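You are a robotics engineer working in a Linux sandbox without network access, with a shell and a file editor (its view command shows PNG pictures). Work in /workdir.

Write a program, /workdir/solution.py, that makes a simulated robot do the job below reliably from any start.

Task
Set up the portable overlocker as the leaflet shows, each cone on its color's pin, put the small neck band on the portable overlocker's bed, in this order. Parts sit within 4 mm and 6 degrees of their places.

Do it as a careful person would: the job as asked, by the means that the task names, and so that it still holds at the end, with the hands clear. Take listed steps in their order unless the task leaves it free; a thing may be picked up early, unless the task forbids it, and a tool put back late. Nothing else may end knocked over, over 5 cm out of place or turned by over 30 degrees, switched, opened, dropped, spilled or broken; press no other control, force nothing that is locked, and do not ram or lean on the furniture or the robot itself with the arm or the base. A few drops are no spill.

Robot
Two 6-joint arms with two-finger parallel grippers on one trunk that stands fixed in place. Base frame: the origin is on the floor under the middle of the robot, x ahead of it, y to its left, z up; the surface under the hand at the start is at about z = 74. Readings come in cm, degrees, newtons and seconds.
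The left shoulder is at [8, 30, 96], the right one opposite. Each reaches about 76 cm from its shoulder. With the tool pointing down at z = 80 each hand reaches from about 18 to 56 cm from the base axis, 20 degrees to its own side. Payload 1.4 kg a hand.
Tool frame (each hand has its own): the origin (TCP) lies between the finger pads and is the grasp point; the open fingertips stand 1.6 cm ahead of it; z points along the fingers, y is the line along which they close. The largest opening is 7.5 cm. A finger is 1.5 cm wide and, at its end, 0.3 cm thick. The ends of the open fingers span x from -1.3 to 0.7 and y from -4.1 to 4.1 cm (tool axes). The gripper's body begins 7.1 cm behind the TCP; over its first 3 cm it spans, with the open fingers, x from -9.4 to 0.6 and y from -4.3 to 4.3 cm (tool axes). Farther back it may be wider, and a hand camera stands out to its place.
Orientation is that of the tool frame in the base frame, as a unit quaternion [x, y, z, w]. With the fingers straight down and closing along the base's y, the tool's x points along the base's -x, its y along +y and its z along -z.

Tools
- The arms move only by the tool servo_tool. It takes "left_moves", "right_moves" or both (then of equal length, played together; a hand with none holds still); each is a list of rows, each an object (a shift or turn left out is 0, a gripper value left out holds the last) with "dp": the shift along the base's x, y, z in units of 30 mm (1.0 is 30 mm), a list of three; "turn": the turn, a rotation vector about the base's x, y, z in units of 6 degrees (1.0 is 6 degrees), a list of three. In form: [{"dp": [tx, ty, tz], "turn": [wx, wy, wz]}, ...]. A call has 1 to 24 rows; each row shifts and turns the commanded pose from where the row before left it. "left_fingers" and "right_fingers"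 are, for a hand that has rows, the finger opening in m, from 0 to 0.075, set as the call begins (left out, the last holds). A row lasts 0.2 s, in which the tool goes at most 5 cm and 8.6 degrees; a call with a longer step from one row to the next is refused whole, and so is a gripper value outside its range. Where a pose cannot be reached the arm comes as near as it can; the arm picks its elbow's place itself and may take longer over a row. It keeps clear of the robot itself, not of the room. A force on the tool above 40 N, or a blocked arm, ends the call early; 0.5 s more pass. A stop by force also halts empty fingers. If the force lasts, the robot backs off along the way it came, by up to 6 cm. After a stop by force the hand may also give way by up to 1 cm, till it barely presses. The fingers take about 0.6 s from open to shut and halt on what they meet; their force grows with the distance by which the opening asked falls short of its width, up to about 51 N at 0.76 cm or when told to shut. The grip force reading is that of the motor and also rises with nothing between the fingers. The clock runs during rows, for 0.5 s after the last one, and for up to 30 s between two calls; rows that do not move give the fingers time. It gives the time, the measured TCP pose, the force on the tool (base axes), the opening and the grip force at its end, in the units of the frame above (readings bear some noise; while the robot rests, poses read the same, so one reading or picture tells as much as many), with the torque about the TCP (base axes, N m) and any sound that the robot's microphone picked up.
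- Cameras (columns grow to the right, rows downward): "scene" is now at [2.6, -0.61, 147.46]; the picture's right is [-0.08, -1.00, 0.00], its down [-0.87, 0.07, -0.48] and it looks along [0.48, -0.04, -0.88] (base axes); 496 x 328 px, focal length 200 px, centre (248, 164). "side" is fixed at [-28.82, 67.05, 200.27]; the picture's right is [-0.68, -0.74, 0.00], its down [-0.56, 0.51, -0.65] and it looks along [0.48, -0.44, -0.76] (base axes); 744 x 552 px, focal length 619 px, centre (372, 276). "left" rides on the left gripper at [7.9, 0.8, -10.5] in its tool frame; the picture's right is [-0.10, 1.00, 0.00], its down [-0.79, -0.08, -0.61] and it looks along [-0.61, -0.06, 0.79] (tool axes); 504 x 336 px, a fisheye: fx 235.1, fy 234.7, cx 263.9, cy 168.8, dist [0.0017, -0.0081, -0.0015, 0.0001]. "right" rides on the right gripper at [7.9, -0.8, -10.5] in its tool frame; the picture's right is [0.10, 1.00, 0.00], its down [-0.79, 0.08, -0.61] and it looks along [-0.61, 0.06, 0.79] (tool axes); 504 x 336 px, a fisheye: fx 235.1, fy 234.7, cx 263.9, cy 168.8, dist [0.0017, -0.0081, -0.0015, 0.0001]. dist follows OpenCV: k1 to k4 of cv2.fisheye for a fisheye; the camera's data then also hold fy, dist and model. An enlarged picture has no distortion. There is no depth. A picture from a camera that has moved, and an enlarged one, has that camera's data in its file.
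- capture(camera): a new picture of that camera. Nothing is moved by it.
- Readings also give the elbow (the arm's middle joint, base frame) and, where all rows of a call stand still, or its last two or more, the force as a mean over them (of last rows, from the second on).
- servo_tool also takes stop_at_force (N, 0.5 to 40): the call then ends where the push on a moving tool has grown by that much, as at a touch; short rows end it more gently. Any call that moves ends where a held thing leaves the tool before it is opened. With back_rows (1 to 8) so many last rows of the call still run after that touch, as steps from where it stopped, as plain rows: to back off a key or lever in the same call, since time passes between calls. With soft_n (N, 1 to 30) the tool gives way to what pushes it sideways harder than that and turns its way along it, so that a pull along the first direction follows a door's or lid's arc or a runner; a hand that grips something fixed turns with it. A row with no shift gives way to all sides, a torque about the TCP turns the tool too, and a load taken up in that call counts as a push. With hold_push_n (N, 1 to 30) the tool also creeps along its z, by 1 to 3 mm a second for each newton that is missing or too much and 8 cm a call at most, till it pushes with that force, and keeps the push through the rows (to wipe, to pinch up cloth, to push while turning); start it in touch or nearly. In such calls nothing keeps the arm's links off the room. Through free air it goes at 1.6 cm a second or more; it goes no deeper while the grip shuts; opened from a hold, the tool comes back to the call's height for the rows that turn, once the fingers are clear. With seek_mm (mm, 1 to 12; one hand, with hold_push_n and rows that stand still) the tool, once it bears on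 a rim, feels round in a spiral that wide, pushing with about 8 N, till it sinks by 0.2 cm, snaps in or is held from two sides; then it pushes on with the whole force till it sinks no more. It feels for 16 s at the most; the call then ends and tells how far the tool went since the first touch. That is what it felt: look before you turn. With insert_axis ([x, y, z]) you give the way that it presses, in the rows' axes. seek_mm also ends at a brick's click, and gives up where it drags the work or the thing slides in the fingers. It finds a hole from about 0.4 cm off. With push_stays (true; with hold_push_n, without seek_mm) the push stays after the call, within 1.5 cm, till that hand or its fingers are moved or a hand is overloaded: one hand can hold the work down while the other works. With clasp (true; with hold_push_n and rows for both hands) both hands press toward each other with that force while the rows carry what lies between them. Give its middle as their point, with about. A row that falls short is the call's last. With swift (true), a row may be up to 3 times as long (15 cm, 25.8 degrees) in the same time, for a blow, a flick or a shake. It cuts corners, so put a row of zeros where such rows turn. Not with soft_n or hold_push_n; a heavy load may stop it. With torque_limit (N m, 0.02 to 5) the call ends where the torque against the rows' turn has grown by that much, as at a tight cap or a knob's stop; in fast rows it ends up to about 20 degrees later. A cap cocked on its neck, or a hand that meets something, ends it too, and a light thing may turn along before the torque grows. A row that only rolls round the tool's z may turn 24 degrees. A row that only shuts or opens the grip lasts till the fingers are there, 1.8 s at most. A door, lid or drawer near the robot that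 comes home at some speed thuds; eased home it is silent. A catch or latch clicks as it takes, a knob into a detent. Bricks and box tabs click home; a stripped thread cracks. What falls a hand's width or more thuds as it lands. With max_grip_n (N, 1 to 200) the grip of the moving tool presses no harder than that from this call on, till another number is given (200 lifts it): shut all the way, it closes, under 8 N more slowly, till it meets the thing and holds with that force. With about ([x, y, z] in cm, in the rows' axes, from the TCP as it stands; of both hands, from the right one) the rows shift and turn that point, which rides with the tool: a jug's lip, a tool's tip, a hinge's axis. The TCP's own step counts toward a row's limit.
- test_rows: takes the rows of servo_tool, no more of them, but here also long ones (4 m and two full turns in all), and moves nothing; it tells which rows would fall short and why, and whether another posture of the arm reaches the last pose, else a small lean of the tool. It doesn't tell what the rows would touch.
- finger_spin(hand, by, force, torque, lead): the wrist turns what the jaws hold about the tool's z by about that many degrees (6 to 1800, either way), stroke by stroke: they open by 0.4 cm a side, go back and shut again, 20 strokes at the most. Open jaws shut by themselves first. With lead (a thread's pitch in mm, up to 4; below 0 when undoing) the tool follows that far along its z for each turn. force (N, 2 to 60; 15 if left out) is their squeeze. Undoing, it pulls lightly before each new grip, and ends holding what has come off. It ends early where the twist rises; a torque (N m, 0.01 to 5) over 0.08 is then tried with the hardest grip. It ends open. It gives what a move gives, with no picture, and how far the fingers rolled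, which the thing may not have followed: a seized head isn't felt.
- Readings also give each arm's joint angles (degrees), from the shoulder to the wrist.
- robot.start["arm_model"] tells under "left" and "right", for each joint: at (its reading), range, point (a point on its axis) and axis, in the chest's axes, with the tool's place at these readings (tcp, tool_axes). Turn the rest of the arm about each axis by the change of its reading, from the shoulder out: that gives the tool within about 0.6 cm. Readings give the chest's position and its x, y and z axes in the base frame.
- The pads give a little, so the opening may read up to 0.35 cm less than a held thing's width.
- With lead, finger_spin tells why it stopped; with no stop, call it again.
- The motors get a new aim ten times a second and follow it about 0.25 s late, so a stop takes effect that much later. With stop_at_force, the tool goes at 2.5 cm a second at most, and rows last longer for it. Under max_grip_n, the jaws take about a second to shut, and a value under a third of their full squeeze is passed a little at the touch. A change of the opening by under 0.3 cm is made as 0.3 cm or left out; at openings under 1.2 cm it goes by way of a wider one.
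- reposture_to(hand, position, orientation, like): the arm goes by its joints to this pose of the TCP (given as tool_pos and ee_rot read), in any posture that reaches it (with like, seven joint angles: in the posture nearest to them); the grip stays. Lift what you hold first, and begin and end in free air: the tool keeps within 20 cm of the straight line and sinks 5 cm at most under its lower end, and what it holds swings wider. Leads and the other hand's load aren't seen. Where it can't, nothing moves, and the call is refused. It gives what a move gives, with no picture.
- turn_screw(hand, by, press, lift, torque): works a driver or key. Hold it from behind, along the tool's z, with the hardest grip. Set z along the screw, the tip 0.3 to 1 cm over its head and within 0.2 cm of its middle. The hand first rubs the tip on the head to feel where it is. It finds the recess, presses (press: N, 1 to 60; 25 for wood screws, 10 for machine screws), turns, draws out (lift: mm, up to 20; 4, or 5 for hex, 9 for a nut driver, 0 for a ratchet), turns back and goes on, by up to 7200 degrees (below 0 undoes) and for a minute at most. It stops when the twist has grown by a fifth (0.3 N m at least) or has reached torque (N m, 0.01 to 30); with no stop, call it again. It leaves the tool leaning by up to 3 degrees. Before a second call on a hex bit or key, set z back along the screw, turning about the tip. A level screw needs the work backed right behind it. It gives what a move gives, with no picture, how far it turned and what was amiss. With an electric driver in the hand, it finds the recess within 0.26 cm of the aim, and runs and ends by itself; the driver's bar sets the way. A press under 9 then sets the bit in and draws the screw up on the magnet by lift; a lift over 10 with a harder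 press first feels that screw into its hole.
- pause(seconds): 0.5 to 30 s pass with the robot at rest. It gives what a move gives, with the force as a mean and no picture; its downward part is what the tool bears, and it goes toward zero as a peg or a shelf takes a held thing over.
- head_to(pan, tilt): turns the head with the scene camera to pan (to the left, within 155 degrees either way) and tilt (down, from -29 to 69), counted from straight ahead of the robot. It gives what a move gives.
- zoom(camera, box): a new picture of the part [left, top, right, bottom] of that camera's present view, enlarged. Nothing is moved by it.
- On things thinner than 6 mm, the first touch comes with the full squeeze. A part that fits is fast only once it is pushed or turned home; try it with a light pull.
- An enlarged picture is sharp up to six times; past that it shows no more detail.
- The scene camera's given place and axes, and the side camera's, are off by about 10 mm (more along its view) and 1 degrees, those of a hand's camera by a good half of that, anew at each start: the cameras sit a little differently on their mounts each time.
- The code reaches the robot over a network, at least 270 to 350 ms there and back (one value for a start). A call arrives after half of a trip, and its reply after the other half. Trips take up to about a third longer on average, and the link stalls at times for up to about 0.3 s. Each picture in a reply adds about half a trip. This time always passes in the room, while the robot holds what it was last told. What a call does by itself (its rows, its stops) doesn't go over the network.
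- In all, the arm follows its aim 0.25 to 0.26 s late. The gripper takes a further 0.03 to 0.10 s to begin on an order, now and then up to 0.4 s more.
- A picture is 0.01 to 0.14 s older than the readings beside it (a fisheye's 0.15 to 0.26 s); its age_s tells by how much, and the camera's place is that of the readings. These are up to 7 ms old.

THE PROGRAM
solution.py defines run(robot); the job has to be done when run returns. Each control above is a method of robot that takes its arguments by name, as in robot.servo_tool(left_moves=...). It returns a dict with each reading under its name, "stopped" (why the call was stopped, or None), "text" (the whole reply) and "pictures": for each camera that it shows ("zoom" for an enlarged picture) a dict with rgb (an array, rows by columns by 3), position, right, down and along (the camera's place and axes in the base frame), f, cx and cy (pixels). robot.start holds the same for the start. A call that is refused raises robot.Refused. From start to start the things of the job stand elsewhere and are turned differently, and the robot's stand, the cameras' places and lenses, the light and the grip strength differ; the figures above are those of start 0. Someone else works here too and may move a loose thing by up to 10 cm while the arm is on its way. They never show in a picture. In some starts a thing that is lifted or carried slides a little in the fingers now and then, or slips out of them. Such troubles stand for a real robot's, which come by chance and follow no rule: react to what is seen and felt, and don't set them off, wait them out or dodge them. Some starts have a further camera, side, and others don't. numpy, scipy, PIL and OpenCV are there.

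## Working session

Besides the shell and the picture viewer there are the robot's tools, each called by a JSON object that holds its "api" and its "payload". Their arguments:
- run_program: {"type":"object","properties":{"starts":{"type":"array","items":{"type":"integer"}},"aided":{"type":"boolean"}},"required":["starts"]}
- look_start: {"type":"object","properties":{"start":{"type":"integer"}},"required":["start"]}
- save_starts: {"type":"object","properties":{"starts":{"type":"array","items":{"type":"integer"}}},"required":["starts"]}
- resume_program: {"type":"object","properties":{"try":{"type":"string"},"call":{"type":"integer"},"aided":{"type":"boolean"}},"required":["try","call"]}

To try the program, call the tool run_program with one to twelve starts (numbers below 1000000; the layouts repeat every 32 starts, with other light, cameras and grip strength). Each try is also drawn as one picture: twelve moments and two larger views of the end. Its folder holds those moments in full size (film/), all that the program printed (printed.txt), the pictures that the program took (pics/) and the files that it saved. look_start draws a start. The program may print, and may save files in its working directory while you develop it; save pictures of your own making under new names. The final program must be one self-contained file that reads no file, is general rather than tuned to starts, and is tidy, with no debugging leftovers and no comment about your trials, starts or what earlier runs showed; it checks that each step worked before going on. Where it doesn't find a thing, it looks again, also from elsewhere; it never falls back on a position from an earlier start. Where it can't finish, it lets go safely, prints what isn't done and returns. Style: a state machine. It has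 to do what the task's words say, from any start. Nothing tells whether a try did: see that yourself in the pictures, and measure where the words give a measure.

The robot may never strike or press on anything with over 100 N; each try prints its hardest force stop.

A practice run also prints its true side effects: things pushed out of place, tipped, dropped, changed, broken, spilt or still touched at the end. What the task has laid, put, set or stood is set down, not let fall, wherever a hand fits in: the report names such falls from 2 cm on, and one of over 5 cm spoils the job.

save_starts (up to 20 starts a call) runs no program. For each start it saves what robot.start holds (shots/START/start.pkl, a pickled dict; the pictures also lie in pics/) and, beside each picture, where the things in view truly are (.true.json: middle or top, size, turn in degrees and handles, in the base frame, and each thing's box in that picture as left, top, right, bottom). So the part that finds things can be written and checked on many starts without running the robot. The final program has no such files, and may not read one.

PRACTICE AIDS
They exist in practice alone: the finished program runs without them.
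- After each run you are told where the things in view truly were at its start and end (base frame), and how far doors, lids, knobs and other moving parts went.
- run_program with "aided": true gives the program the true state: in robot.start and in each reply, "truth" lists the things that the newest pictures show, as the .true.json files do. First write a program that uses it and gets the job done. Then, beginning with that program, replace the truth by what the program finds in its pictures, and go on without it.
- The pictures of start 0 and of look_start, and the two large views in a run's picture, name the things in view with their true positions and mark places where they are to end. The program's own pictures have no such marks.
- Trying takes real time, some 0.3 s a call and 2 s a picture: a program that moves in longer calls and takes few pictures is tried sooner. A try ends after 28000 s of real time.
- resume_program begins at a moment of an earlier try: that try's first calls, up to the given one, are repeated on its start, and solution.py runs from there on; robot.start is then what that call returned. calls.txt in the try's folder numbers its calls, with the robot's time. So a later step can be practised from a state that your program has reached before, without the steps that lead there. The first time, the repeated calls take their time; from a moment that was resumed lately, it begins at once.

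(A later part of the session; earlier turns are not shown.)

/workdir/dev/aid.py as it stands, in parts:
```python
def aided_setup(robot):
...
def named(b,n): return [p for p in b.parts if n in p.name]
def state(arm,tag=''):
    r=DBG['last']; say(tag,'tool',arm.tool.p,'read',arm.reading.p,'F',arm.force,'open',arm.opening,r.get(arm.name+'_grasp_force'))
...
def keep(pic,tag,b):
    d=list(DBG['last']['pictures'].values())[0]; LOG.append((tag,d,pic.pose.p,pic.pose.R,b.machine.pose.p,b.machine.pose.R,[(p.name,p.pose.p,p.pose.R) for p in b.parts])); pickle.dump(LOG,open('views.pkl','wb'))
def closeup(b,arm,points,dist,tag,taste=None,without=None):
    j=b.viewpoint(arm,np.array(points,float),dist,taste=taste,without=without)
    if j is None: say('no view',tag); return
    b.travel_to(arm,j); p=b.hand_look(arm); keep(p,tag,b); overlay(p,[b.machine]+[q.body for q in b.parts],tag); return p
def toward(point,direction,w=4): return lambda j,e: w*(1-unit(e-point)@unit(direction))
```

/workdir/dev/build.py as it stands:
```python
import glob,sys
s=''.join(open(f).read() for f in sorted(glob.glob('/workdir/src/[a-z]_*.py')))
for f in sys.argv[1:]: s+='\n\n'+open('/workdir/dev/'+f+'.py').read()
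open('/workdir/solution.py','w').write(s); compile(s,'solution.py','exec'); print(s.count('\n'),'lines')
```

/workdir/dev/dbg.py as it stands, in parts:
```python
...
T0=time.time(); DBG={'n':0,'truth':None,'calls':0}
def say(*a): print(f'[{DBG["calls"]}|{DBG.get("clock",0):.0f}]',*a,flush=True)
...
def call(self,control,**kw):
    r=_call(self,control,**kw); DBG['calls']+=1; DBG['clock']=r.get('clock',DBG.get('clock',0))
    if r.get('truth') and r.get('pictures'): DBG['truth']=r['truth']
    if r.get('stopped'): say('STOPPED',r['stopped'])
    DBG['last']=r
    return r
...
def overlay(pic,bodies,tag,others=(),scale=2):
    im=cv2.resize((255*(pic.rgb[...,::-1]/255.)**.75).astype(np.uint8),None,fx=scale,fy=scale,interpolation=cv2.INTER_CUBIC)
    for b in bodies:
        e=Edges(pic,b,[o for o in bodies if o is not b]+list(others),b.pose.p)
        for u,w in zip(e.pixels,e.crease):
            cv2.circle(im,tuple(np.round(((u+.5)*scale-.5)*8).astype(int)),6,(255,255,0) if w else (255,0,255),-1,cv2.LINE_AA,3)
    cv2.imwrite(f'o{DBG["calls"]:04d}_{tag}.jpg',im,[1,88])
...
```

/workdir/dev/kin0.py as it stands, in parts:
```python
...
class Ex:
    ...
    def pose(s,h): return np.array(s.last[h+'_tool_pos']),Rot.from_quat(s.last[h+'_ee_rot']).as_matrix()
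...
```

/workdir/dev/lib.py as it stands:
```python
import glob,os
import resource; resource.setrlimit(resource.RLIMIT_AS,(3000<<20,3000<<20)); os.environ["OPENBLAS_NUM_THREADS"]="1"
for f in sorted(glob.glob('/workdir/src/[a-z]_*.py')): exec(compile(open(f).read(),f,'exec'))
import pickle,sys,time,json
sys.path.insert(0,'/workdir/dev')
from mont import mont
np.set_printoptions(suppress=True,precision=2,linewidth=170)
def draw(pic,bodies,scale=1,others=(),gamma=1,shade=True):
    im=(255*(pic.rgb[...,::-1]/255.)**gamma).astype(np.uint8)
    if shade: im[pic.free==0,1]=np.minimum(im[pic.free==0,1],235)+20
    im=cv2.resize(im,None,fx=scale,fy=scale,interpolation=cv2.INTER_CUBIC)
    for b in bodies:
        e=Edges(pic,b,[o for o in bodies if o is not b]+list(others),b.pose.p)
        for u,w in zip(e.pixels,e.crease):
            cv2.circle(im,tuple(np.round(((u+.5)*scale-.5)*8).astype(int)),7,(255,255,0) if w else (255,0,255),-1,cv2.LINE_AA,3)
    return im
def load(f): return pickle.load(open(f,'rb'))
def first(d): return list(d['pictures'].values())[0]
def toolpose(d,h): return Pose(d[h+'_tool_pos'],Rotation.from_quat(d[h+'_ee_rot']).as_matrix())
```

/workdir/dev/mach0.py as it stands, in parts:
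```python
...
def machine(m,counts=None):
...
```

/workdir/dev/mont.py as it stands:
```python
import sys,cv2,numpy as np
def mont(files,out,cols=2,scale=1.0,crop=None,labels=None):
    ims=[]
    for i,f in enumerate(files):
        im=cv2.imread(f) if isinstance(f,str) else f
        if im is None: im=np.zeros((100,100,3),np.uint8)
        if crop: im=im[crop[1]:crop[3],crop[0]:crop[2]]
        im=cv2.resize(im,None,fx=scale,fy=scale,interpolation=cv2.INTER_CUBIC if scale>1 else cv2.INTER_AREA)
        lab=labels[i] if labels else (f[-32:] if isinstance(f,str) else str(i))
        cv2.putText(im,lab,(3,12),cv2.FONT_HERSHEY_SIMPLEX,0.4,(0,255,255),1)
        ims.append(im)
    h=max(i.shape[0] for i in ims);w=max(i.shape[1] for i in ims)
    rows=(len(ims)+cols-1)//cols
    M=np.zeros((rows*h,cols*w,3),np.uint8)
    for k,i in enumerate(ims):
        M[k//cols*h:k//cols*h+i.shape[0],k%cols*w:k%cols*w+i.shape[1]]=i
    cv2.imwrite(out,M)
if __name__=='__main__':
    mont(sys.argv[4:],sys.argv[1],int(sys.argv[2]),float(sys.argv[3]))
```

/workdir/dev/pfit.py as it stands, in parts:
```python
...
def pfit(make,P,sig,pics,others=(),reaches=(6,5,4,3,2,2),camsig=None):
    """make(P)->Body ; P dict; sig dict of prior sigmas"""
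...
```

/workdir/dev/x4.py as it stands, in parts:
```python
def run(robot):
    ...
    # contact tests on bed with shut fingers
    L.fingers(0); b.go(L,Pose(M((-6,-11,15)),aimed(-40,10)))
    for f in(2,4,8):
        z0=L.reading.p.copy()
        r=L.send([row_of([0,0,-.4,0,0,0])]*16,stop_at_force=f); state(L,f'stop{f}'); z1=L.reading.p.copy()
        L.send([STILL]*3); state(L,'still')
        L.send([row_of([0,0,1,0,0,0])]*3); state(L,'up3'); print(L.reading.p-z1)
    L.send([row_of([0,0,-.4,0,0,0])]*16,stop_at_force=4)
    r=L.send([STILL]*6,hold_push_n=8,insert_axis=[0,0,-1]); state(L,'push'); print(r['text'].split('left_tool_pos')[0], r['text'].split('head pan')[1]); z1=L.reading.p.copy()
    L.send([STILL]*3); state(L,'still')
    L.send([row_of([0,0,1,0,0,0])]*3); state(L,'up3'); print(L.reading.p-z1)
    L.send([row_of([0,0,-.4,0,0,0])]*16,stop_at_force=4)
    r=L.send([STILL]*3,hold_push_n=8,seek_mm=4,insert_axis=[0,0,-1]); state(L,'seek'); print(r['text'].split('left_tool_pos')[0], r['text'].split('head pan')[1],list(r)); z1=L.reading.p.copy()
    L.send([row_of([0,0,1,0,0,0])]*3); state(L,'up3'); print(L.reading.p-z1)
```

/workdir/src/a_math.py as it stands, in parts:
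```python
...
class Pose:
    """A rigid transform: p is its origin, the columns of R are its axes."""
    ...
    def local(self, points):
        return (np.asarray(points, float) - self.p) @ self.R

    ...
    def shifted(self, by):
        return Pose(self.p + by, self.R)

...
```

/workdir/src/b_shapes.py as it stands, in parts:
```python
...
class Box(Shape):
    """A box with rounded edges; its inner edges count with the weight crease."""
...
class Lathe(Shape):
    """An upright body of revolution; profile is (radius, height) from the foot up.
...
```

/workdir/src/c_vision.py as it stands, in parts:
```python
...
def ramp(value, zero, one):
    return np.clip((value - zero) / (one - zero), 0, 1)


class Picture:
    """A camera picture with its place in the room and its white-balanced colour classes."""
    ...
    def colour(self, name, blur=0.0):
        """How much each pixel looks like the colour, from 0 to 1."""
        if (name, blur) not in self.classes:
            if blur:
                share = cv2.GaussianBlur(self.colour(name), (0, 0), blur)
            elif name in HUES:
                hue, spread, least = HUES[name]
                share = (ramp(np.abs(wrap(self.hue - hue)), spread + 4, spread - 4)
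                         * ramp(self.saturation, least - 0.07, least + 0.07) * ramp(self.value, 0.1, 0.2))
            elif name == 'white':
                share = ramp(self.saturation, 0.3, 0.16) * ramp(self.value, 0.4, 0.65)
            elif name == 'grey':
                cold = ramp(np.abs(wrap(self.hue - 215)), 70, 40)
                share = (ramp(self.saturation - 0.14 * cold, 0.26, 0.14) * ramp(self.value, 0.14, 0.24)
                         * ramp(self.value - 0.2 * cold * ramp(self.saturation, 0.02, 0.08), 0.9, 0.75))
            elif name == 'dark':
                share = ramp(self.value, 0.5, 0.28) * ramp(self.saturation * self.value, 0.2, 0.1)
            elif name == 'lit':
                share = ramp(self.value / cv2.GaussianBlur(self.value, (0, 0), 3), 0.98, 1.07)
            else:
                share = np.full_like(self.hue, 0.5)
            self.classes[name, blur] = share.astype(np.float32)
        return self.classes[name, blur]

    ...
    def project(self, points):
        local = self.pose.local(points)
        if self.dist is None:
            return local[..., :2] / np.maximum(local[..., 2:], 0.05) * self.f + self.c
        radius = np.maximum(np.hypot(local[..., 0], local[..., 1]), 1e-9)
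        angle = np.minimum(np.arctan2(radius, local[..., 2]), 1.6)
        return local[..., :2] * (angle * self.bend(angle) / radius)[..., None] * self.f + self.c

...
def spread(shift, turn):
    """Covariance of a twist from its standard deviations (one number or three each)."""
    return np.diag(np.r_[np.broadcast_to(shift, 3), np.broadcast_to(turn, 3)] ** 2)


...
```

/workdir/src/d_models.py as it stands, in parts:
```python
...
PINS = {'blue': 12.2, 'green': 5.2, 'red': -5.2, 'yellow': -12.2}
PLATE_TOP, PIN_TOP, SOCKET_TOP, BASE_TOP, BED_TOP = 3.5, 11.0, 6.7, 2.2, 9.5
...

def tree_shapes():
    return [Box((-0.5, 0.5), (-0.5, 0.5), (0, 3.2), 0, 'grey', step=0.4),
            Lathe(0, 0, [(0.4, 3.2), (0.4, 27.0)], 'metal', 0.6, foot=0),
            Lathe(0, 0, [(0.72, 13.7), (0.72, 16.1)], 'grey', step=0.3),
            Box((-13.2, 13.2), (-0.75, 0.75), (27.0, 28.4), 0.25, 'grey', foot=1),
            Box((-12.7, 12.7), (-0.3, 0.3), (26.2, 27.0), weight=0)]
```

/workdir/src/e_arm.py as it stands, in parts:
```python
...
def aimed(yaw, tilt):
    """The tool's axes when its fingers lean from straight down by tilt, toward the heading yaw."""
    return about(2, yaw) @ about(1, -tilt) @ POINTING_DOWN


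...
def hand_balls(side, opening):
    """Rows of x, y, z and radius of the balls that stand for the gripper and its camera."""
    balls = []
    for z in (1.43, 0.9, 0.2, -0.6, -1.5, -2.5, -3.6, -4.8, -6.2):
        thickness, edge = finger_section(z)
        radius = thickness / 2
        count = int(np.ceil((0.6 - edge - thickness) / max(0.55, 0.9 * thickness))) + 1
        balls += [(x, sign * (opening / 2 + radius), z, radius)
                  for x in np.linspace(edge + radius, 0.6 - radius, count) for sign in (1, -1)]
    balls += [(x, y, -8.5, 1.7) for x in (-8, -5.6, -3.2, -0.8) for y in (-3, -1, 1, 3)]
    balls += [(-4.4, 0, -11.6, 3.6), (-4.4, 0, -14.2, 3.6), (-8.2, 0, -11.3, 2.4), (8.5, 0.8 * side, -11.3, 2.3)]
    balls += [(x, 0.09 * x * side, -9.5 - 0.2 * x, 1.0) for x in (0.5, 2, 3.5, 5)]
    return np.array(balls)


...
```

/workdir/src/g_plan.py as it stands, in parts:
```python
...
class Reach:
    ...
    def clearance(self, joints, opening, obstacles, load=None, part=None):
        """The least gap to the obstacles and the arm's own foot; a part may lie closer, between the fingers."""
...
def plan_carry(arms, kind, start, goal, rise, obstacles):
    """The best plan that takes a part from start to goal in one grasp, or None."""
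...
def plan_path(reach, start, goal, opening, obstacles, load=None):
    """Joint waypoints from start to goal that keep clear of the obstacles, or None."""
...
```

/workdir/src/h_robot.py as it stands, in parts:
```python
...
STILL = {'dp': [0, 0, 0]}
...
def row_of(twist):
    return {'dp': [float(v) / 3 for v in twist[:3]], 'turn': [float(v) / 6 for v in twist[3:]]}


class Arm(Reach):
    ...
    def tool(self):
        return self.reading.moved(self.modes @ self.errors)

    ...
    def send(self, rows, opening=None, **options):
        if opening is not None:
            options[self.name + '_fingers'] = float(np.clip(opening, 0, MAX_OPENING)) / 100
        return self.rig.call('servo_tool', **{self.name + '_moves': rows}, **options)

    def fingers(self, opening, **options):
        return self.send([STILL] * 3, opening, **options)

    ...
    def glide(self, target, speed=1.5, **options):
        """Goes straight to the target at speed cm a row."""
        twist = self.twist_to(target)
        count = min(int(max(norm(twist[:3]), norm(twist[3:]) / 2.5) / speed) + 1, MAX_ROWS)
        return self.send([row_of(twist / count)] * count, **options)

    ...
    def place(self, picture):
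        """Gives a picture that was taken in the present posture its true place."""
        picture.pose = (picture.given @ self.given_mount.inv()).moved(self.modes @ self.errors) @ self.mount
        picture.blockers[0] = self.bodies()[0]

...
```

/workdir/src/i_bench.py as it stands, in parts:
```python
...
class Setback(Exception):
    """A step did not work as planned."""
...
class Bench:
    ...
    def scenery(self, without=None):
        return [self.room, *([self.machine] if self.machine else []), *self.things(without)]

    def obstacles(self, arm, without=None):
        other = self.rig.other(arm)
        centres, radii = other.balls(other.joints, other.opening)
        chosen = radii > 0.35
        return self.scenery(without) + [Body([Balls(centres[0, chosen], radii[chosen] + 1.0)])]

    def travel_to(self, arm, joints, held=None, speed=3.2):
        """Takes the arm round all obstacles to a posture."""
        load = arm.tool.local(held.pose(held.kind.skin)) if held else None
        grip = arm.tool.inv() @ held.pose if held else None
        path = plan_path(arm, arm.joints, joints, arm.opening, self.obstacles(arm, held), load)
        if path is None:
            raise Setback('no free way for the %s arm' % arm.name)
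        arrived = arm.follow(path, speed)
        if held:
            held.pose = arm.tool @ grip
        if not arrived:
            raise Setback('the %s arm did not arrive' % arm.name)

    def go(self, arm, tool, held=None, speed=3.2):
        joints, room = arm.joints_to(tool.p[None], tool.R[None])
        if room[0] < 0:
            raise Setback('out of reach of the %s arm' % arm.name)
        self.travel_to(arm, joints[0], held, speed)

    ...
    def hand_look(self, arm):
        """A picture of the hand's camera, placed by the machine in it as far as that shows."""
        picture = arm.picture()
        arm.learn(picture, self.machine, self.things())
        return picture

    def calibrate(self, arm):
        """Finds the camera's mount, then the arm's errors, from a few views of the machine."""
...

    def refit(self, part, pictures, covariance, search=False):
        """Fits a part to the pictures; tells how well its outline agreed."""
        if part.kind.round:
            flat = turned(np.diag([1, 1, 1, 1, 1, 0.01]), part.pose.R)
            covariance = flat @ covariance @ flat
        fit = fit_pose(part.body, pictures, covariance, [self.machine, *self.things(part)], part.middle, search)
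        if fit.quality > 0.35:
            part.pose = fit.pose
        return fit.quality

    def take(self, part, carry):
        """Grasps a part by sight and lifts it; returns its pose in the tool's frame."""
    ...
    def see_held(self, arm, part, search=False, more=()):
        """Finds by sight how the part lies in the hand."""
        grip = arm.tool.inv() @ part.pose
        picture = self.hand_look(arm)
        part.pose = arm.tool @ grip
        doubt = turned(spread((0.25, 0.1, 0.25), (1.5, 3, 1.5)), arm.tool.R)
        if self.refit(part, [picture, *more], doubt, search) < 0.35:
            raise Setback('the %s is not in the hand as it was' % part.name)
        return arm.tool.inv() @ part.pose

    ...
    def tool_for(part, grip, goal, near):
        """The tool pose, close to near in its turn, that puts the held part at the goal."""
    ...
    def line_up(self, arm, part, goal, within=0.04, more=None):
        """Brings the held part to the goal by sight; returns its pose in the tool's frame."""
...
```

View /workdir/tmp/m.png

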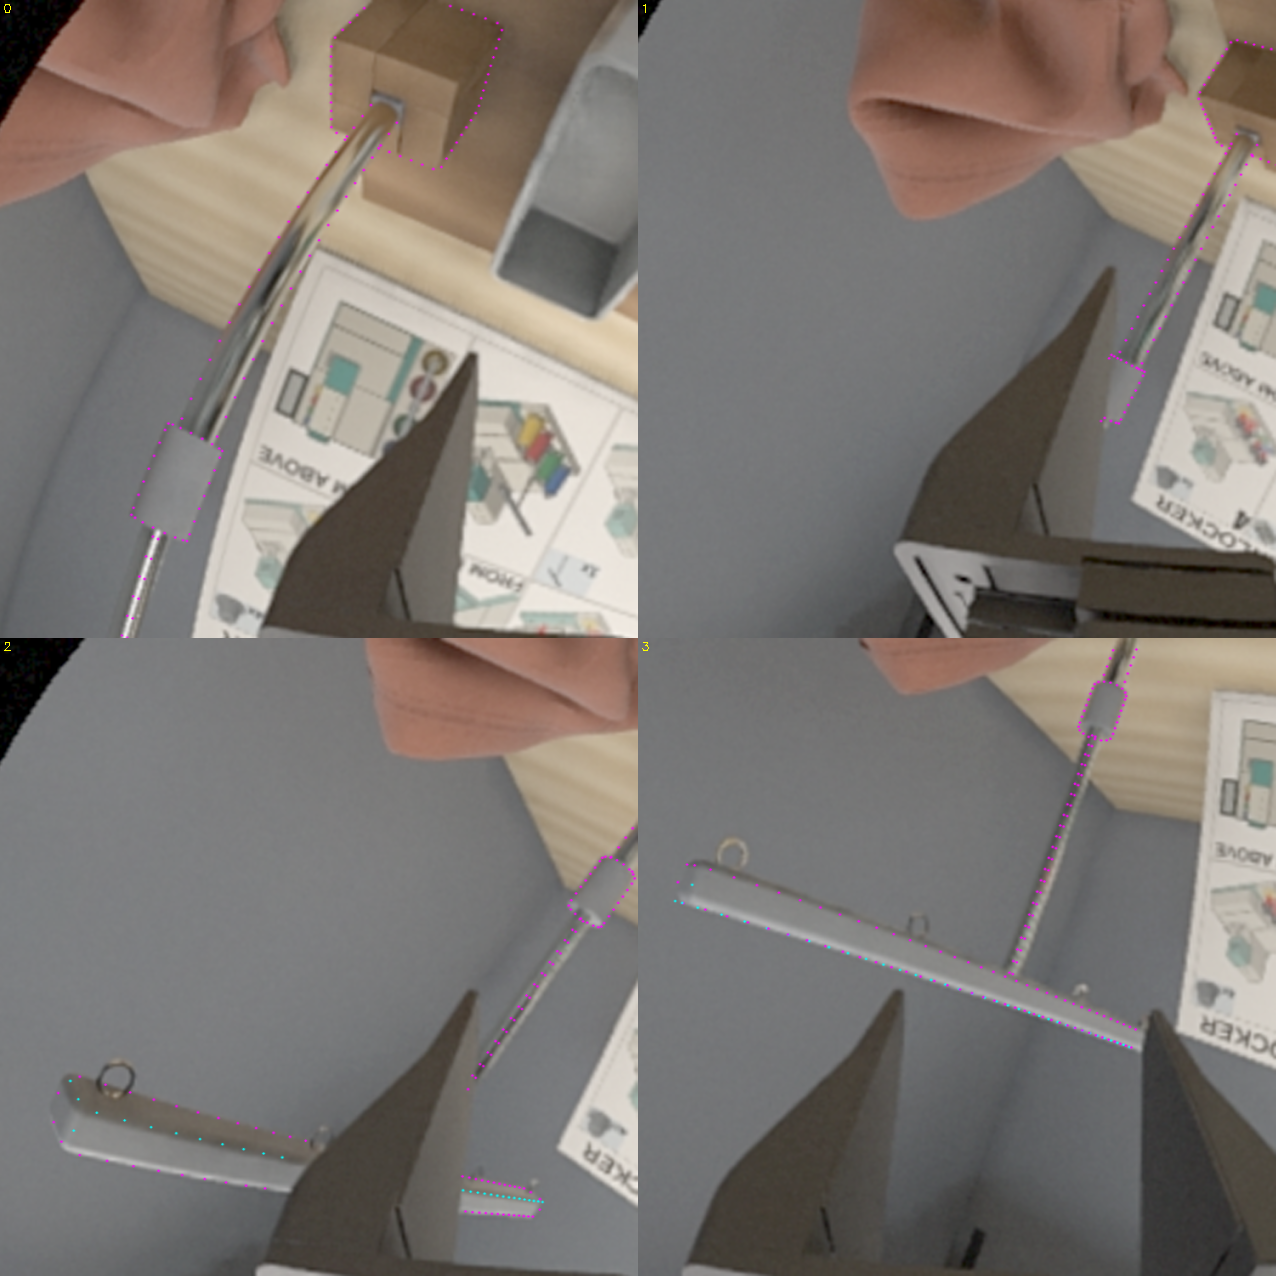

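```bash
cd /workdir; python - <<'E'
s=open('src/d_models.py').read()
a=s.index('def tree_shapes')
s=s[:a]+'''def tree_shapes():
    return [Box((-0.5, 0.5), (-0.5, 0.5), (0, 3.2), 0, 'grey', step=0.4),
            Lathe(0, 0, [(0.45, 3.2), (0.45, 13.9)], 'metal', 0.5, foot=0),
            Lathe(0, 0, [(0.74, 13.9), (0.74, 16.1)], 'grey', step=0.3),
            Lathe(0, 0, [(0.3, 16.1), (0.3, 27.4)], 'metal', 0.3, foot=0),
            Box((-13.2, 13.2), (-0.7, 0.7), (27.4, 28.4), 0.25, 'grey', foot=1),
            Box((-12.7, 12.7), (-0.1, 0.1), (26.4, 27.4), weight=0)]
'''
open('src/d_models.py','w').write(s)
s=open('src/i_bench.py').read()
s=s.replace('''        path = plan_path(arm, arm.joints, joints, arm.opening, self.obstacles(arm, held), load)
        if path is None:''','''        obstacles = self.obstacles(arm, held)
        path = plan_path(arm, arm.joints, joints, arm.opening, obstacles, load)
        if path is None or arm.clearance(joints, arm.opening, obstacles, load)[0] < -0.1:''')
open('src/i_bench.py','w').write(s)
E
cat > dev/x5.py <<'E'
def txt(r): return (r['text'].split('clock')[0]+'|'+r['text'].split('head pan')[1][20:]).replace('\n',' ')[:600]
def hzoom(b,arm,point,half,tag):
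    p=b.hand_look(arm); u=p.project(np.array([point]))[0]
    r=b.rig.call('zoom',camera=arm.name,box=[float(v) for v in np.r_[u-half,u+half]]); z=Picture(r['pictures']['zoom'],arm.white); z.blockers=list(p.blockers); arm.place(z); keep(z,tag,b); overlay(z,[q.body for q in b.parts],tag,scale=1)
def run(robot):
    b=aided_setup(robot); L,R=b.rig.arms; M=b.machine.pose
    for arm in (R,L):
        b.calibrate(arm); b.travel_to(arm,b.park[arm.name])
    L.fingers(0); b.go(L,Pose(M((-13,-8,6.5)),aimed(-75,25)))
    for f in(2,4,8):
        r=L.send([row_of([0,0,-.4,0,0,0])]*12,stop_at_force=f); state(L,f'stop{f}'); z1=L.reading.p.copy()
        L.send([STILL]*3); state(L,'still')
        L.send([row_of([0,0,1,0,0,0])]*3); state(L,'up3'); print(L.reading.p-z1)
    L.send([row_of([0,0,-.4,0,0,0])]*12,stop_at_force=4)
    r=L.send([STILL]*6,hold_push_n=8,insert_axis=[0,0,-1]); state(L,'push'); print(txt(r)); z1=L.reading.p.copy()
    L.send([STILL]*3); state(L,'still')
    L.send([row_of([0,0,1,0,0,0])]*3); state(L,'up3'); print(L.reading.p-z1)
    L.send([row_of([0,0,-.4,0,0,0])]*12,stop_at_force=4)
    r=L.send([STILL]*3,hold_push_n=8,seek_mm=4,insert_axis=[0,0,-1]); state(L,'seek'); print(txt(r),list(r)[-6:]); z1=L.reading.p.copy()
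    L.send([row_of([0,0,1,0,0,0])]*5); state(L,'up5'); print(L.reading.p-z1)
    for name,z,pin in(('holder',3.5,'green'),('green cone',3.9,'green')):
        part=min(named(b,name),key=lambda p:abs(p.pose.p[0]-35)); g=M@Pose((PINS[pin],0,z))
        c=plan_carry([L],part.kind,part.pose,g,8.3,b.scenery(part))
        grip=b.take(part,c); state(L,'taken')
        b.go(L,Pose(M((-5,-2,42)),aimed(-70,85)),part); b.see_held(L,part)
        closeup(b,R,[part.pose((x,0,-.3)) for x in(-2,2)],(16,22),'under',toward(part.pose.p,-part.pose.R[:,2],12)); hzoom(b,R,part.pose.p,50,'underz')
        b.travel_to(R,b.park['right']); grip=b.see_held(L,part)
        top=g.shifted((PIN_TOP-z+.8)*Z)
        b.go(L,b.tool_for(part,grip,top.shifted(1.5*Z),c.place.tool),part)
        grip=b.line_up(L,part,top,.08)
        r=L.glide(b.tool_for(part,grip,g.shifted(-.2*Z),L.tool),.45,stop_at_force=5); part.pose=L.tool@grip; state(L,'down'); say(M.local(part.pose.p))
        if M.local(part.pose.p)[2]>z+.5:
            r=L.send([STILL]*3,hold_push_n=6,seek_mm=4,insert_axis=[0,0,-1]); state(L,'seek'); print(txt(r)); part.pose=L.tool@grip; say(M.local(part.pose.p))
            r=L.glide(b.tool_for(part,grip,g.shifted(-.2*Z),L.tool),.45,stop_at_force=5); part.pose=L.tool@grip; state(L,'down'); say(M.local(part.pose.p))
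        b.see_held(L,part)
        r=L.fingers(c.grasp.opening); print(txt(r)); b.refit(part,[b.hand_look(L)],spread(.5,2),True)
        L.glide(L.tool.shifted(c.place.way)); b.refit(part,[b.hand_look(L)],spread(.5,2),True)
    b.travel_to(L,b.park['left'])
    part=named(b,'tree')[0]; blk=b.clutter.pop()
    c=plan_carry([R],part.kind,part.pose,M@Pose((0,0,3.5)),4.5,b.scenery(part)); say(c.cost,c.grasp.pose.p,c.grasp.width)
    grip=b.take(part,c); state(R,'taken'); b.clutter.append(blk)
    b.go(R,b.tool_for(part,grip,M@Pose((0,0,11)),c.place.tool),part); b.see_held(R,part)
    for d in([-1,1,.1],[0,1,.4]):
        closeup(b,L,[part.pose((0,0,z)) for z in(-.5,-1)],(14,22),'foot',toward(part.pose.p,d,12)); hzoom(b,L,part.pose.p,40,'footz'); hzoom(b,L,M((0,0,6.7)),30,'sockz')
    say('time',time.time()-T0)
E
python dev/build.py dbg aid x5
```

```text
1586 lines
```

{"api": "run_program", "payload": {"starts": [0], "aided": true}}

```text
start 0: the program crashed; ended at 177 s after 81 calls; force stops 0; side effects: ps holder4 is still touched; picture: runs/008_start0/film.png
truly, at the start (base frame, cm): cone holder middle [27.5, 32.8, 76.5], turned 90.0 degrees; thread cone middle [51.5, 24.0, 80.4], turned 90.0 degrees; cone holder middle [27.5, 24.2, 76.5], turned 90.0 degrees; thread cone middle [42.5, 33.0, 80.4], turned 90.0 degrees; cone holder middle [25.2, 41.8, 75.7], turned 60.0 degrees; thread cone middle [56.0, 32.2, 80.4], turned -167.0 degrees; cone holder middle [34.5, 24.2, 76.5], turned 90.0 degrees; thread cone middle [42.5, 24.0, 80.4], turned 90.0 degrees; thread tree middle [52.1, -41.1, 89.0], turned 4.0 degrees; bed extension middle [51.0, -26.2, 78.4], turned -86.0 degrees; trim catcher middle [51.6, -34.4, 76.8], turned 4.0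 degrees; small neck band middle [31.5, -29.3, 74.2], its own corners [[28.0, -37.2, 74.1], [34.6, -37.3, 74.1], [34.9, -37.2, 74.2], [28.3, -37.2, 74.3]], 55% lying open; portable overlocker's bed top [31.7, -3.3, 83.5], turned 0.0 degrees; cone board middle [40.0, 28.5, 75.1], turned -90.0 degrees; fittings board middle [51.5, -33.4, 76.0], turned -86.0 degrees; grey cardigan middle [54.5, 50.9, 76.8], its own corners (two of the hem, then the upper outer ends) [[55.3, 58.3, 74.3], [61.5, 43.0, 74.3], [54.4, 45.4, 74.5], [48.8, 51.1, 74.2]], the middle of its top edge [60.3, 53.6, 74.2], 16% lying open
truly, at the end (base frame, cm): cone holder middle [27.5, 32.8, 76.5], turned 90.0 degrees; thread cone middle [51.5, 24.0, 80.4], turned 90.0 degrees; cone holder middle [27.5, 24.2, 76.5], turned 90.0 degrees; thread cone middle [42.5, 33.0, 80.4], turned 90.0 degrees; cone holder middle [25.2, 41.8, 75.7], turned 60.0 degrees; thread cone middle [56.0, 32.2, 80.4], turned -168.0 degrees; cone holder middle [48.0, 13.6, 87.4], turned 81.0 degrees; thread cone middle [42.5, 23.8, 80.4], turned 91.0 degrees; thread tree middle [52.1, -41.1, 89.0], turned 4.0 degrees; bed extension middle [51.0, -26.2, 78.4], turned -86.0 degrees; trim catcher middle [51.6, -34.4, 76.8], turned 4.0 degrees; small neck band middle [31.5, -29.3, 74.2], its own corners [[28.0, -37.2, 74.1], [34.6, -37.3, 74.1], [34.9, -37.2, 74.2], [28.3, -37.2, 74.3]], 55% lying open; portable overlocker's bed top [31.7, -3.3, 83.5], turned 0.0 degrees; portable overlocker middle [43.5, -0.5, 86.7], turned 0.0 degrees; cone board middle [40.0, 28.5, 75.1], turned -90.0 degrees; grey cardigan middle [54.5, 50.9, 76.8], its own corners (two of the hem, then the upper outer ends) [[55.3, 58.3, 74.3], [61.5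, 43.0, 74.3], [54.4, 45.4, 74.5], [48.8, 51.1, 74.2]], the middle of its top edge [60.3, 53.6, 74.2], 16% lying open
tool changed by as much as was asked; the commanded pose now lies on the row's line, as far along as the tool got
[52|126] seek tool [29.89  6.37 77.97] read [29.96  7.04 77.39] F [ 0.2 -1.3 10.2] open 0.0 39.1
| ['the left tool went since the first touch', 'chest position', 'chest axes', 'head pan, tilt', 'truth', 'pictures']
[53|128] up5 tool [28.75  7.65 82.12] read [28.83  8.3  81.59] F [ 0.   0.2 -2.9] open 0.0 39.4
[-1.13  1.26  4.2 ]
[56|135] refit cone holder q0.89 at [-8.26 10.53  0.81] d [-0.06  0.03  0.01 -0.31  0.46 -0.  ] err [-0.05  0.04  0.01] tilt 0.6/0 yaw 90.0/90.0
[59|138] refit cone holder q0.76 at [-8.27 10.54  0.81] d [-0.01  0.01 -0.    0.23 -0.   -0.  ] err [-0.06  0.04  0.01] tilt 0.5/0 yaw 90.0/90.0
[63|144] refit cone holder q0.48 at [-8.3  10.62  3.62] d [-0.03  0.04  0.02  0.21  0.33 -0.  ] err [-0.08  0.01  0.02] tilt 0.8/0 yaw 90.0/91.0
[63|144] taken tool [34.14 24.33 80.06] read [34.25 24.43 79.59] F [ 0.1 -0.1 -1.9] open 3.29 None
[65|149] learn left q0.00 n0 [0. 0. 0. 0. 0. 0.]
[65|149] refit cone holder q0.81 at [-4.16 -4.16 41.02] d [ 0.04 -0.   -0.13  0.59  0.2   0.03] err [ 0.21  0.17 -0.02] tilt 63.7/65 yaw 24.8/25.0
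[68|158] learn right q0.00 n0 [0. 0. 0. 0. 0. 0.]
[69|158] learn right q0.00 n0 [0. 0. 0. 0. 0. 0.]
[73|166] learn left q0.00 n0 [0. 0. 0. 0. 0. 0.]
[73|166] refit cone holder q0.82 at [-4.16 -4.12 41.09] d [ 0.01  0.04  0.06  0.29  0.14 -0.06] err [0.22 0.11 0.05] tilt 63.4/65 yaw 24.8/25.0
[75|170] refit cone holder q0.39 at [ 5.35 -0.07 13.38] d [ 0.04 -0.04  0.02 -0.22 -0.31  0.  ] err [-0.06  0.04 -0.02] tilt 0.6/2 yaw 79.6/81.0
[79|174] refit cone holder q0.36 at [ 5.33 -0.01 11.83] d [ 0.04 -0.02  0.03 -0.15 -0.13 -0.  ] err [-0.08 -0.01  0.03] tilt 0.2/2 yaw 79.8/81.0
[81|176] refit cone holder q0.34 at [ 5.22 -0.05 11.76] d [0. 0. 0. 0. 0. 0.] err [-0.08  0.05  0.06] tilt 0.1/2 yaw 79.6/81.0
Traceback (most recent call last):
  File "solution.py", line 1571, in run
    grip=b.line_up(L,part,top,.08)
  File "solution.py", line 1439, in line_up
    grip = self.see_held(arm, part, more=more() if more else ())
  File "solution.py", line 1423, in see_held
    raise Setback('the %s is not in the hand as it was' % part.name)
<run_path>.Setback: the cone holder is not in the hand as it was
```

```bash
cd /workdir; grep -v "^\[.*learn\|mount" runs/008_start0/printed.txt | head -32 | cut -c1-900; ls runs/008_start0/*.jpg; python dev/mont.py tmp/m.png 2 0.75 runs/008_start0/o00{59,63,81}_holder0.jpg runs/008_start0/*underz.jpg
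```

```text
[14|21] scene 0.8640642405232218 [-1.37 -0.91 -0.61 -0.33  0.68  0.23]
[38|84] STOPPED stopped in row 2 (left hand): the force on the tool changed by as much as was asked; the commanded pose now lies on the row's line, as far along as the tool got
[38|84] stop2 tool [29.78  5.86 80.1 ] read [29.87  6.56 79.56] F [ 0.7 -0.4 -2.2] open 0.0 39.3
[39|85] still tool [29.84  5.75 80.2 ] read [29.94  6.45 79.65] F [ 0.  -0.5 -0.2] open 0.0 39.7
[40|87] up3 tool [29.87  5.8  83.02] read [29.98  6.48 82.47] F [-0.2 -0.2 -2.6] open 0.0 39.6
[ 0.11 -0.08  2.91]
[41|90] stop4 tool [29.9   5.76 78.49] read [29.98  6.47 77.95] F [0.3 0.4 1.1] open 0.0 39.7
[42|91] still tool [29.89  5.76 78.49] read [29.97  6.47 77.95] F [-1.4  0.3  1.3] open 0.0 39.1
[43|93] up3 tool [29.96  5.67 81.33] read [30.06  6.36 80.78] F [ 2.3 -2.6 -2.4] open 0.0 38.7
[ 0.08 -0.11  2.83]
[44|96] STOPPED stopped in row 11 (left hand): the force on the tool changed by as much as was asked; the commanded pose now lies on the row's line, as far along as the tool got
[44|96] stop8 tool [29.96  5.79 78.08] read [30.04  6.5  77.54] F [ 0.4 -0.5  2.7] open 0.0 38.9
[45|97] still tool [29.96  5.79 78.08] read [30.04  6.5  77.54] F [ 1.2 -0.5  0.9] open 0.0 39.3
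[46|98] up3 tool [29.92  5.7  81.01] read [30.02  6.39 80.46] F [ 1.9 -1.6 -2.8] open 0.0 39.3
[-0.02 -0.11  2.92]
[47|101] STOPPED stopped in row 10 (left hand): the force on the tool changed by as much as was asked; the commanded pose now lies on the row's line, as far along as the tool got
[48|103] push tool [29.83  5.75 78.02] read [29.91  6.46 77.48] F [-2.6  3.4 14.9] open 0.0 39.4
|
[49|105] still tool [29.83  5.75 78.02] read [29.91  6.46 77.48] F [-2.9  3.3 14.8] open 0.0 39.7
[50|106] up3 tool [29.97  5.71 80.61] read [30.07  6.4  80.06] F [-0.4 -0.5 -3.1] open 0.0 39.3
[ 0.16 -0.06  2.58]
[51|109] STOPPED stopped in row 9 (left hand): the force on the tool changed by as much as was asked; the commanded pose now lies on the row's line, as far along as the tool got
[52|126] seek tool [29.89  6.37 77.97] read [29.96  7.04 77.39] F [ 0.2 -1.3 10.2] open 0.0 39.1
| ['the left tool went since the first touch', 'chest position', 'chest axes', 'head pan, tilt', 'truth', 'pictures']
[53|128] up5 tool [28.75  7.65 82.12] read [28.83  8.3  81.59] F [ 0.   0.2 -2.9] open 0.0 39.4
[-1.13  1.26  4.2 ]
[56|135] refit cone holder q0.89 at [-8.26 10.53  0.81] d [-0.06  0.03  0.01 -0.31  0.46 -0.  ] err [-0.05  0.04  0.01] tilt 0.6/0 yaw 90.0/90.0
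[59|138] refit cone holder q0.76 at [-8.27 10.54  0.81] d [-0.01  0.01 -0.    0.23 -0.   -0.  ] err [-0.06  0.04  0.01] tilt 0.5/0 yaw 90.0/90.0
[63|144] refit cone holder q0.48 at [-8.3  10.62  3.62] d [-0.03  0.04  0.02  0.21  0.33 -0.  ] err [-0.08  0.01  0.02] tilt 0.8/0 yaw 90.0/91.0
[63|144] taken tool [34.14 24.33 80.06] read [34.25 24.43 79.59] F [ 0.1 -0.1 -1.9] open 3.29 None
[65|149] refit cone holder q0.81 at [-4.16 -4.16 41.02] d [ 0.04 -0.   -0.13  0.59  0.2   0.03] err [ 0.21  0.17 -0.02] tilt 63.7/65 yaw 24.8/25.0
[73|166] refit cone holder q0.82 at [-4.16 -4.12 41.09] d [ 0.01  0.04  0.06  0.29  0.14 -0.06] err [0.22 0.11 0.05] tilt 63.4/65 yaw 24.8/25.0
runs/008_start0/o0056_holder0.jpg
runs/008_start0/o0059_holder0.jpg
runs/008_start0/o0063_holder0.jpg
runs/008_start0/o0065_holder0.jpg
runs/008_start0/o0068_under.jpg
runs/008_start0/o0070_underz.jpg
runs/008_start0/o0073_holder0.jpg
runs/008_start0/o0075_holder0.jpg
runs/008_start0/o0079_holder0.jpg
runs/008_start0/o0081_holder0.jpg
```

View /workdir/tmp/m.png

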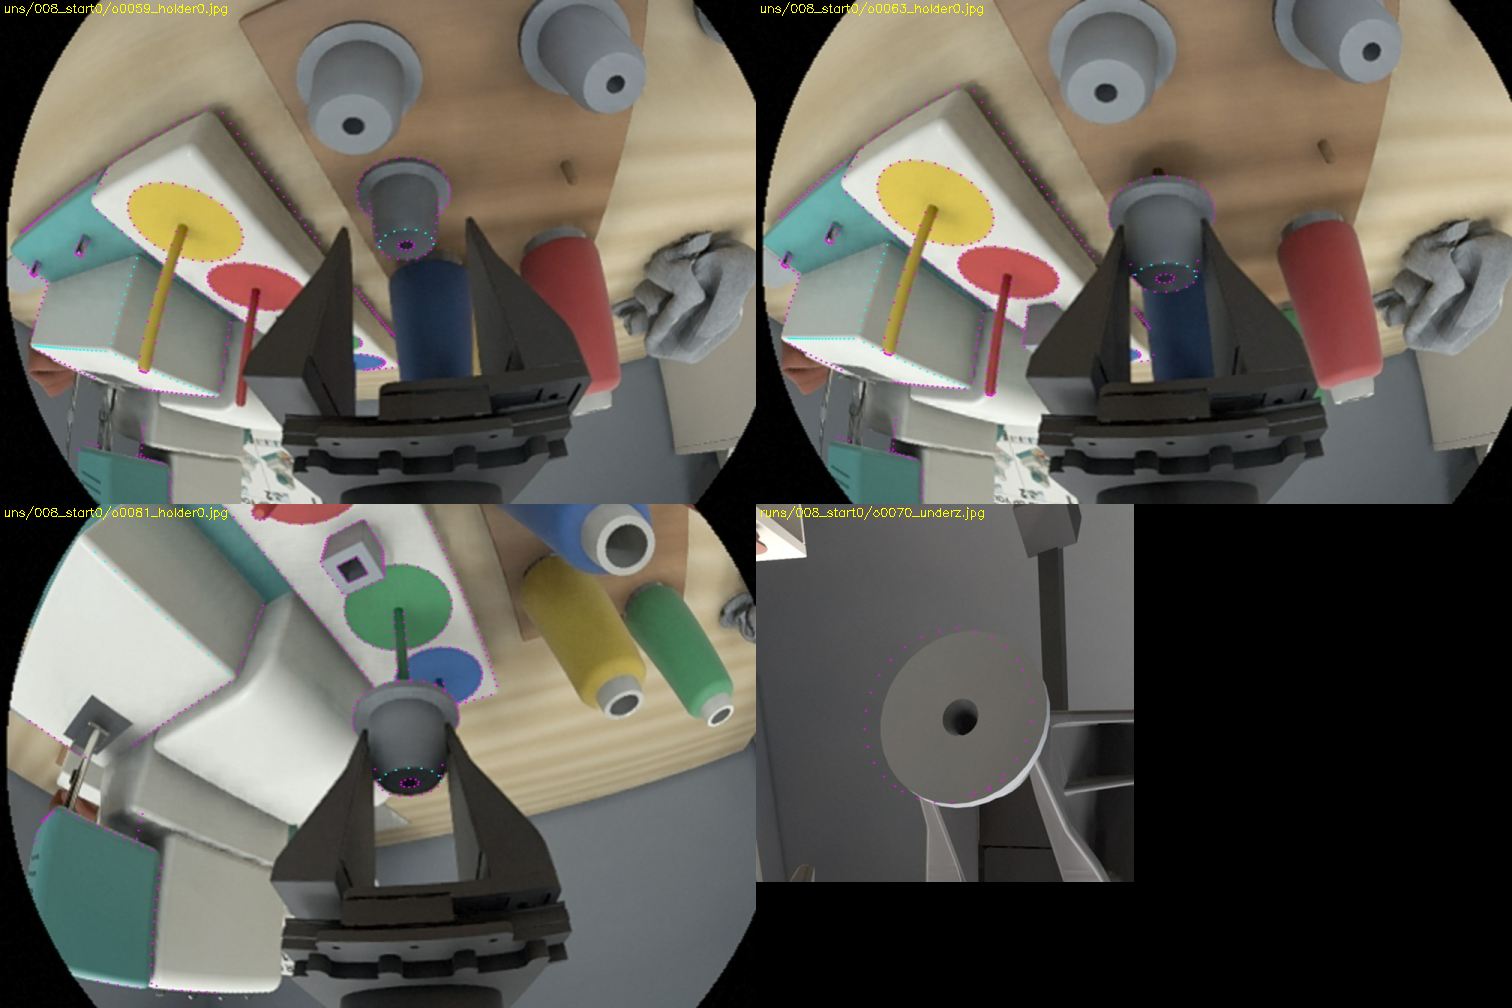

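```bash
cd /workdir
python - <<'E'
s=open('src/e_arm.py').read()
s=s.replace("    balls += [(-4.4, 0, -11.6, 3.6)","    balls += [(x, y, -7.7, 0.8) for x in (-8.8, 0) for y in (-3.7, -1.9, 0, 1.9, 3.7)]\n    balls += [(-4.4, 0, -11.6, 3.6)")
open('src/e_arm.py','w').write(s)
s=open('src/c_vision.py').read()
s=s.replace("ramp(self.value, 0.14, 0.24)","ramp(self.value, 0.08, 0.22)")
open('src/c_vision.py','w').write(s)
s=open('src/i_bench.py').read()
s=s.replace("if fit.quality > 0.35:\n            part.pose","if fit.quality > 0.2:\n            part.pose").replace("doubt, search) < 0.35:\n            raise Setback('the %s is not in the hand","doubt, search) < 0.2:\n            raise Setback('the %s is not in the hand")
open('src/i_bench.py','w').write(s)
s=open('dev/x5.py').read()
a=s.index('    L.fingers(0); b.go'); b=s.index('    for name,z,pin')
s=s[:a]+s[b:]
s=s.replace('''        b.go(L,Pose(M((-5,-2,42))''','''        if 'cone' in name: b.go(L,Pose(M((-5,-2,42))''').replace("        closeup(b,R,[part.pose((x,0,-.3))","        if 'cone' in name: closeup(b,R,[part.pose((x,0,-.3))")
open('dev/x5.py','w').write(s)
E
python dev/build.py dbg aid x5
```

```text
1575 lines
```

{"api": "run_program", "payload": {"starts": [0], "aided": true}}

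```text
start 0: the program crashed; ended at 195 s after 111 calls; force stops 0; side effects: ps tree is still touched; picture: runs/009_start0/film.png
truly, at the start (base frame, cm): cone holder middle [27.5, 32.8, 76.5], turned 90.0 degrees; thread cone middle [51.5, 24.0, 80.4], turned 90.0 degrees; cone holder middle [27.5, 24.2, 76.5], turned 90.0 degrees; thread cone middle [42.5, 33.0, 80.4], turned 90.0 degrees; cone holder middle [25.2, 41.8, 75.7], turned 60.0 degrees; thread cone middle [56.0, 32.2, 80.4], turned -167.0 degrees; cone holder middle [34.5, 24.2, 76.5], turned 90.0 degrees; thread cone middle [42.5, 24.0, 80.4], turned 90.0 degrees; thread tree middle [52.1, -41.1, 89.0], turned 4.0 degrees; bed extension middle [51.0, -26.2, 78.4], turned -86.0 degrees; trim catcher middle [51.6, -34.4, 76.8], turned 4.0 degrees; small neck band middle [31.5, -29.3, 74.2], its own corners [[28.0, -37.2, 74.1], [34.6, -37.3, 74.1], [34.9, -37.2, 74.2], [28.3, -37.2, 74.3]], 55% lying open; portable overlocker's bed top [31.7, -3.3, 83.5], turned 0.0 degrees; cone board middle [40.0, 28.5, 75.1], turned -90.0 degrees; fittings board middle [51.5, -33.4, 76.0], turned -86.0 degrees; grey cardigan middle [54.5, 50.9, 76.8], its own corners (two of the hem, then the upper outer ends) [[55.3, 58.3, 74.3], [61.5, 43.0, 74.3], [54.4, 45.4, 74.5], [48.8, 51.1, 74.2]], the middle of its top edge [60.3, 53.6, 74.2], 16% lying open
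truly, at the end (base frame, cm): cone holder middle [27.5, 32.8, 76.5], turned 90.0 degrees; thread cone middle [51.5, 24.0, 80.4], turned 90.0 degrees; cone holder middle [27.5, 24.2, 76.5], turned 90.0 degrees; thread cone middle [42.5, 33.0, 80.4], turned 90.0 degrees; cone holder middle [25.2, 41.8, 75.7], turned 60.0 degrees; thread cone middle [47.9, 13.6, 83.5], turned 168.0 degrees; cone holder middle [47.9, 13.7, 79.2], turned 81.0 degrees; thread cone middle [42.5, 23.6, 80.4], turned 92.0 degrees; thread tree middle [52.2, -41.0, 93.1], turned 4.0 degrees; bed extension middle [51.0, -26.2, 78.4], turned -86.0 degrees; trim catcher middle [51.6, -34.4, 76.8], turned 4.0 degrees; small neck band middle [31.5, -29.3, 74.2], its own corners [[28.0, -37.2, 74.1], [34.6, -37.3, 74.1], [34.9, -37.2, 74.2], [28.3, -37.2, 74.3]], 55% lying open; portable overlocker's bed top [31.7, -3.3, 83.5], turned 0.0 degrees; fittings board middle [51.5, -33.4, 76.0], turned -86.0 degrees; orange shorts middle [52.5, -54.5, 78.2], its own corners (two of the hem, then the upper outer ends) [[47.7, -51.7, 74.1], [51.1, -60.1, 74.1], [56.3, -56.9, 74.4], [56.2, -52.0, 74.1]], the middle of its top edge [59.9, -52.5, 74.2], 19% lying open; overlocker leaflet middle [79.8, -24.5, 87.3], turned -89.0 degrees
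yaw 135.0/133.0
[81|141] learn right q0.00 n0 [0. 0. 0. 0. 0. 0.]
[82|141] learn right q0.00 n0 [0. 0. 0. 0. 0. 0.]
[86|150] learn left q0.00 n0 [0. 0. 0. 0. 0. 0.]
[86|150] refit green cone q0.54 at [-1.96 -9.44 38.88] d [ 0.05 -0.02 -0.05  0.77  0.1   0.36] err [ 0.25 -0.08  0.05] tilt 64.1/64 yaw 134.4/133.0
[88|154] refit green cone q0.45 at [ 5.06 -0.13 13.77] d [-0.18 -0.12  0.18 -0.35  1.06 -0.01] err [-0.07  0.01  0.12] tilt 0.8/1 yaw 168.7/168.0
[92|158] refit green cone q0.45 at [ 5.23 -0.01 11.76] d [-0.03 -0.02 -0.03 -0.16  0.04 -0.  ] err [-0.09 -0.02  0.21] tilt 0.2/1 yaw 168.9/168.0
[93|163] down tool [47.26 13.74 86.53] read [47.4  14.04 86.02] F [0.5 0.3 1.5] open 4.49 19.0
[93|163] [ 5.14 -0.1   4.03]
[94|163] refit green cone q0.34 at [ 5.14 -0.07  4.06] d [-0.02  0.01  0.   -0.    0.07 -0.  ] err [-0.01  0.03  0.11] tilt 0.4/1 yaw 168.8/168.0
|
[96|165] refit green cone q0.51 at [ 5.22 -0.06  3.98] d [ 0.09  0.01 -0.08 -0.24 -0.44 -0.  ] err [-0.06  0.06  0.13] tilt 0.9/0 yaw 168.8/168.0
[98|168] refit green cone q0.64 at [ 5.19 -0.07  4.03] d [-0.03 -0.01  0.05  0.22  0.44  0.  ] err [-0.05  0.04  0.18] tilt 0.4/0 yaw 168.8/168.0
[99|173] 3.2774278511665713 [-0.29 -0.35 14.53] 1.45
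[102|183] refit thread tree q0.67 at [  9.72 -54.81   0.89] d [ 0.32 -0.01  0.09 -1.01  0.23  0.48] err [0.37 0.24 0.09] tilt 1.0/1 yaw 4.5/4.0
[106|187] refit thread tree q0.64 at [  9.71 -54.8    0.91] d [-0.01  0.01  0.02 -0.19 -0.3   0.01] err [0.19 0.2  0.11] tilt 1.2/2 yaw 4.5/4.0
[111|194] refit thread tree q0.76 at [  9.78 -54.71   5.02] d [ 0.11  0.   -0.02 -0.04 -0.54  0.01] err [0.16 0.27 0.12] tilt 1.2/2 yaw 4.7/4.0
[111|194] taken tool [ 52.03 -41.16  93.5 ] read [ 52.21 -40.89  92.94] F [ 0.3 -0.5 -2.6] open 1.43 None
Traceback (most recent call last):
  File "solution.py", line 1572, in run
    b.go(R,b.tool_for(part,grip,M@Pose((0,0,11)),c.place.tool),part); b.see_held(R,part)
    ~~~~^^^^^^^^^^^^^^^^^^^^^^^^^^^^^^^^^^^^^^^^^^^^^^^^^^^^^^^^^^^^
  File "solution.py", line 1335, in go
    self.travel_to(arm, joints[0], held, speed)
    ~~~~~~~~~~~~~~^^^^^^^^^^^^^^^^^^^^^^^^^^^^^
  File "solution.py", line 1324, in travel_to
    raise Setback('no free way for the %s arm' % arm.name)
<run_path>.Setback: no free way for the right arm
```

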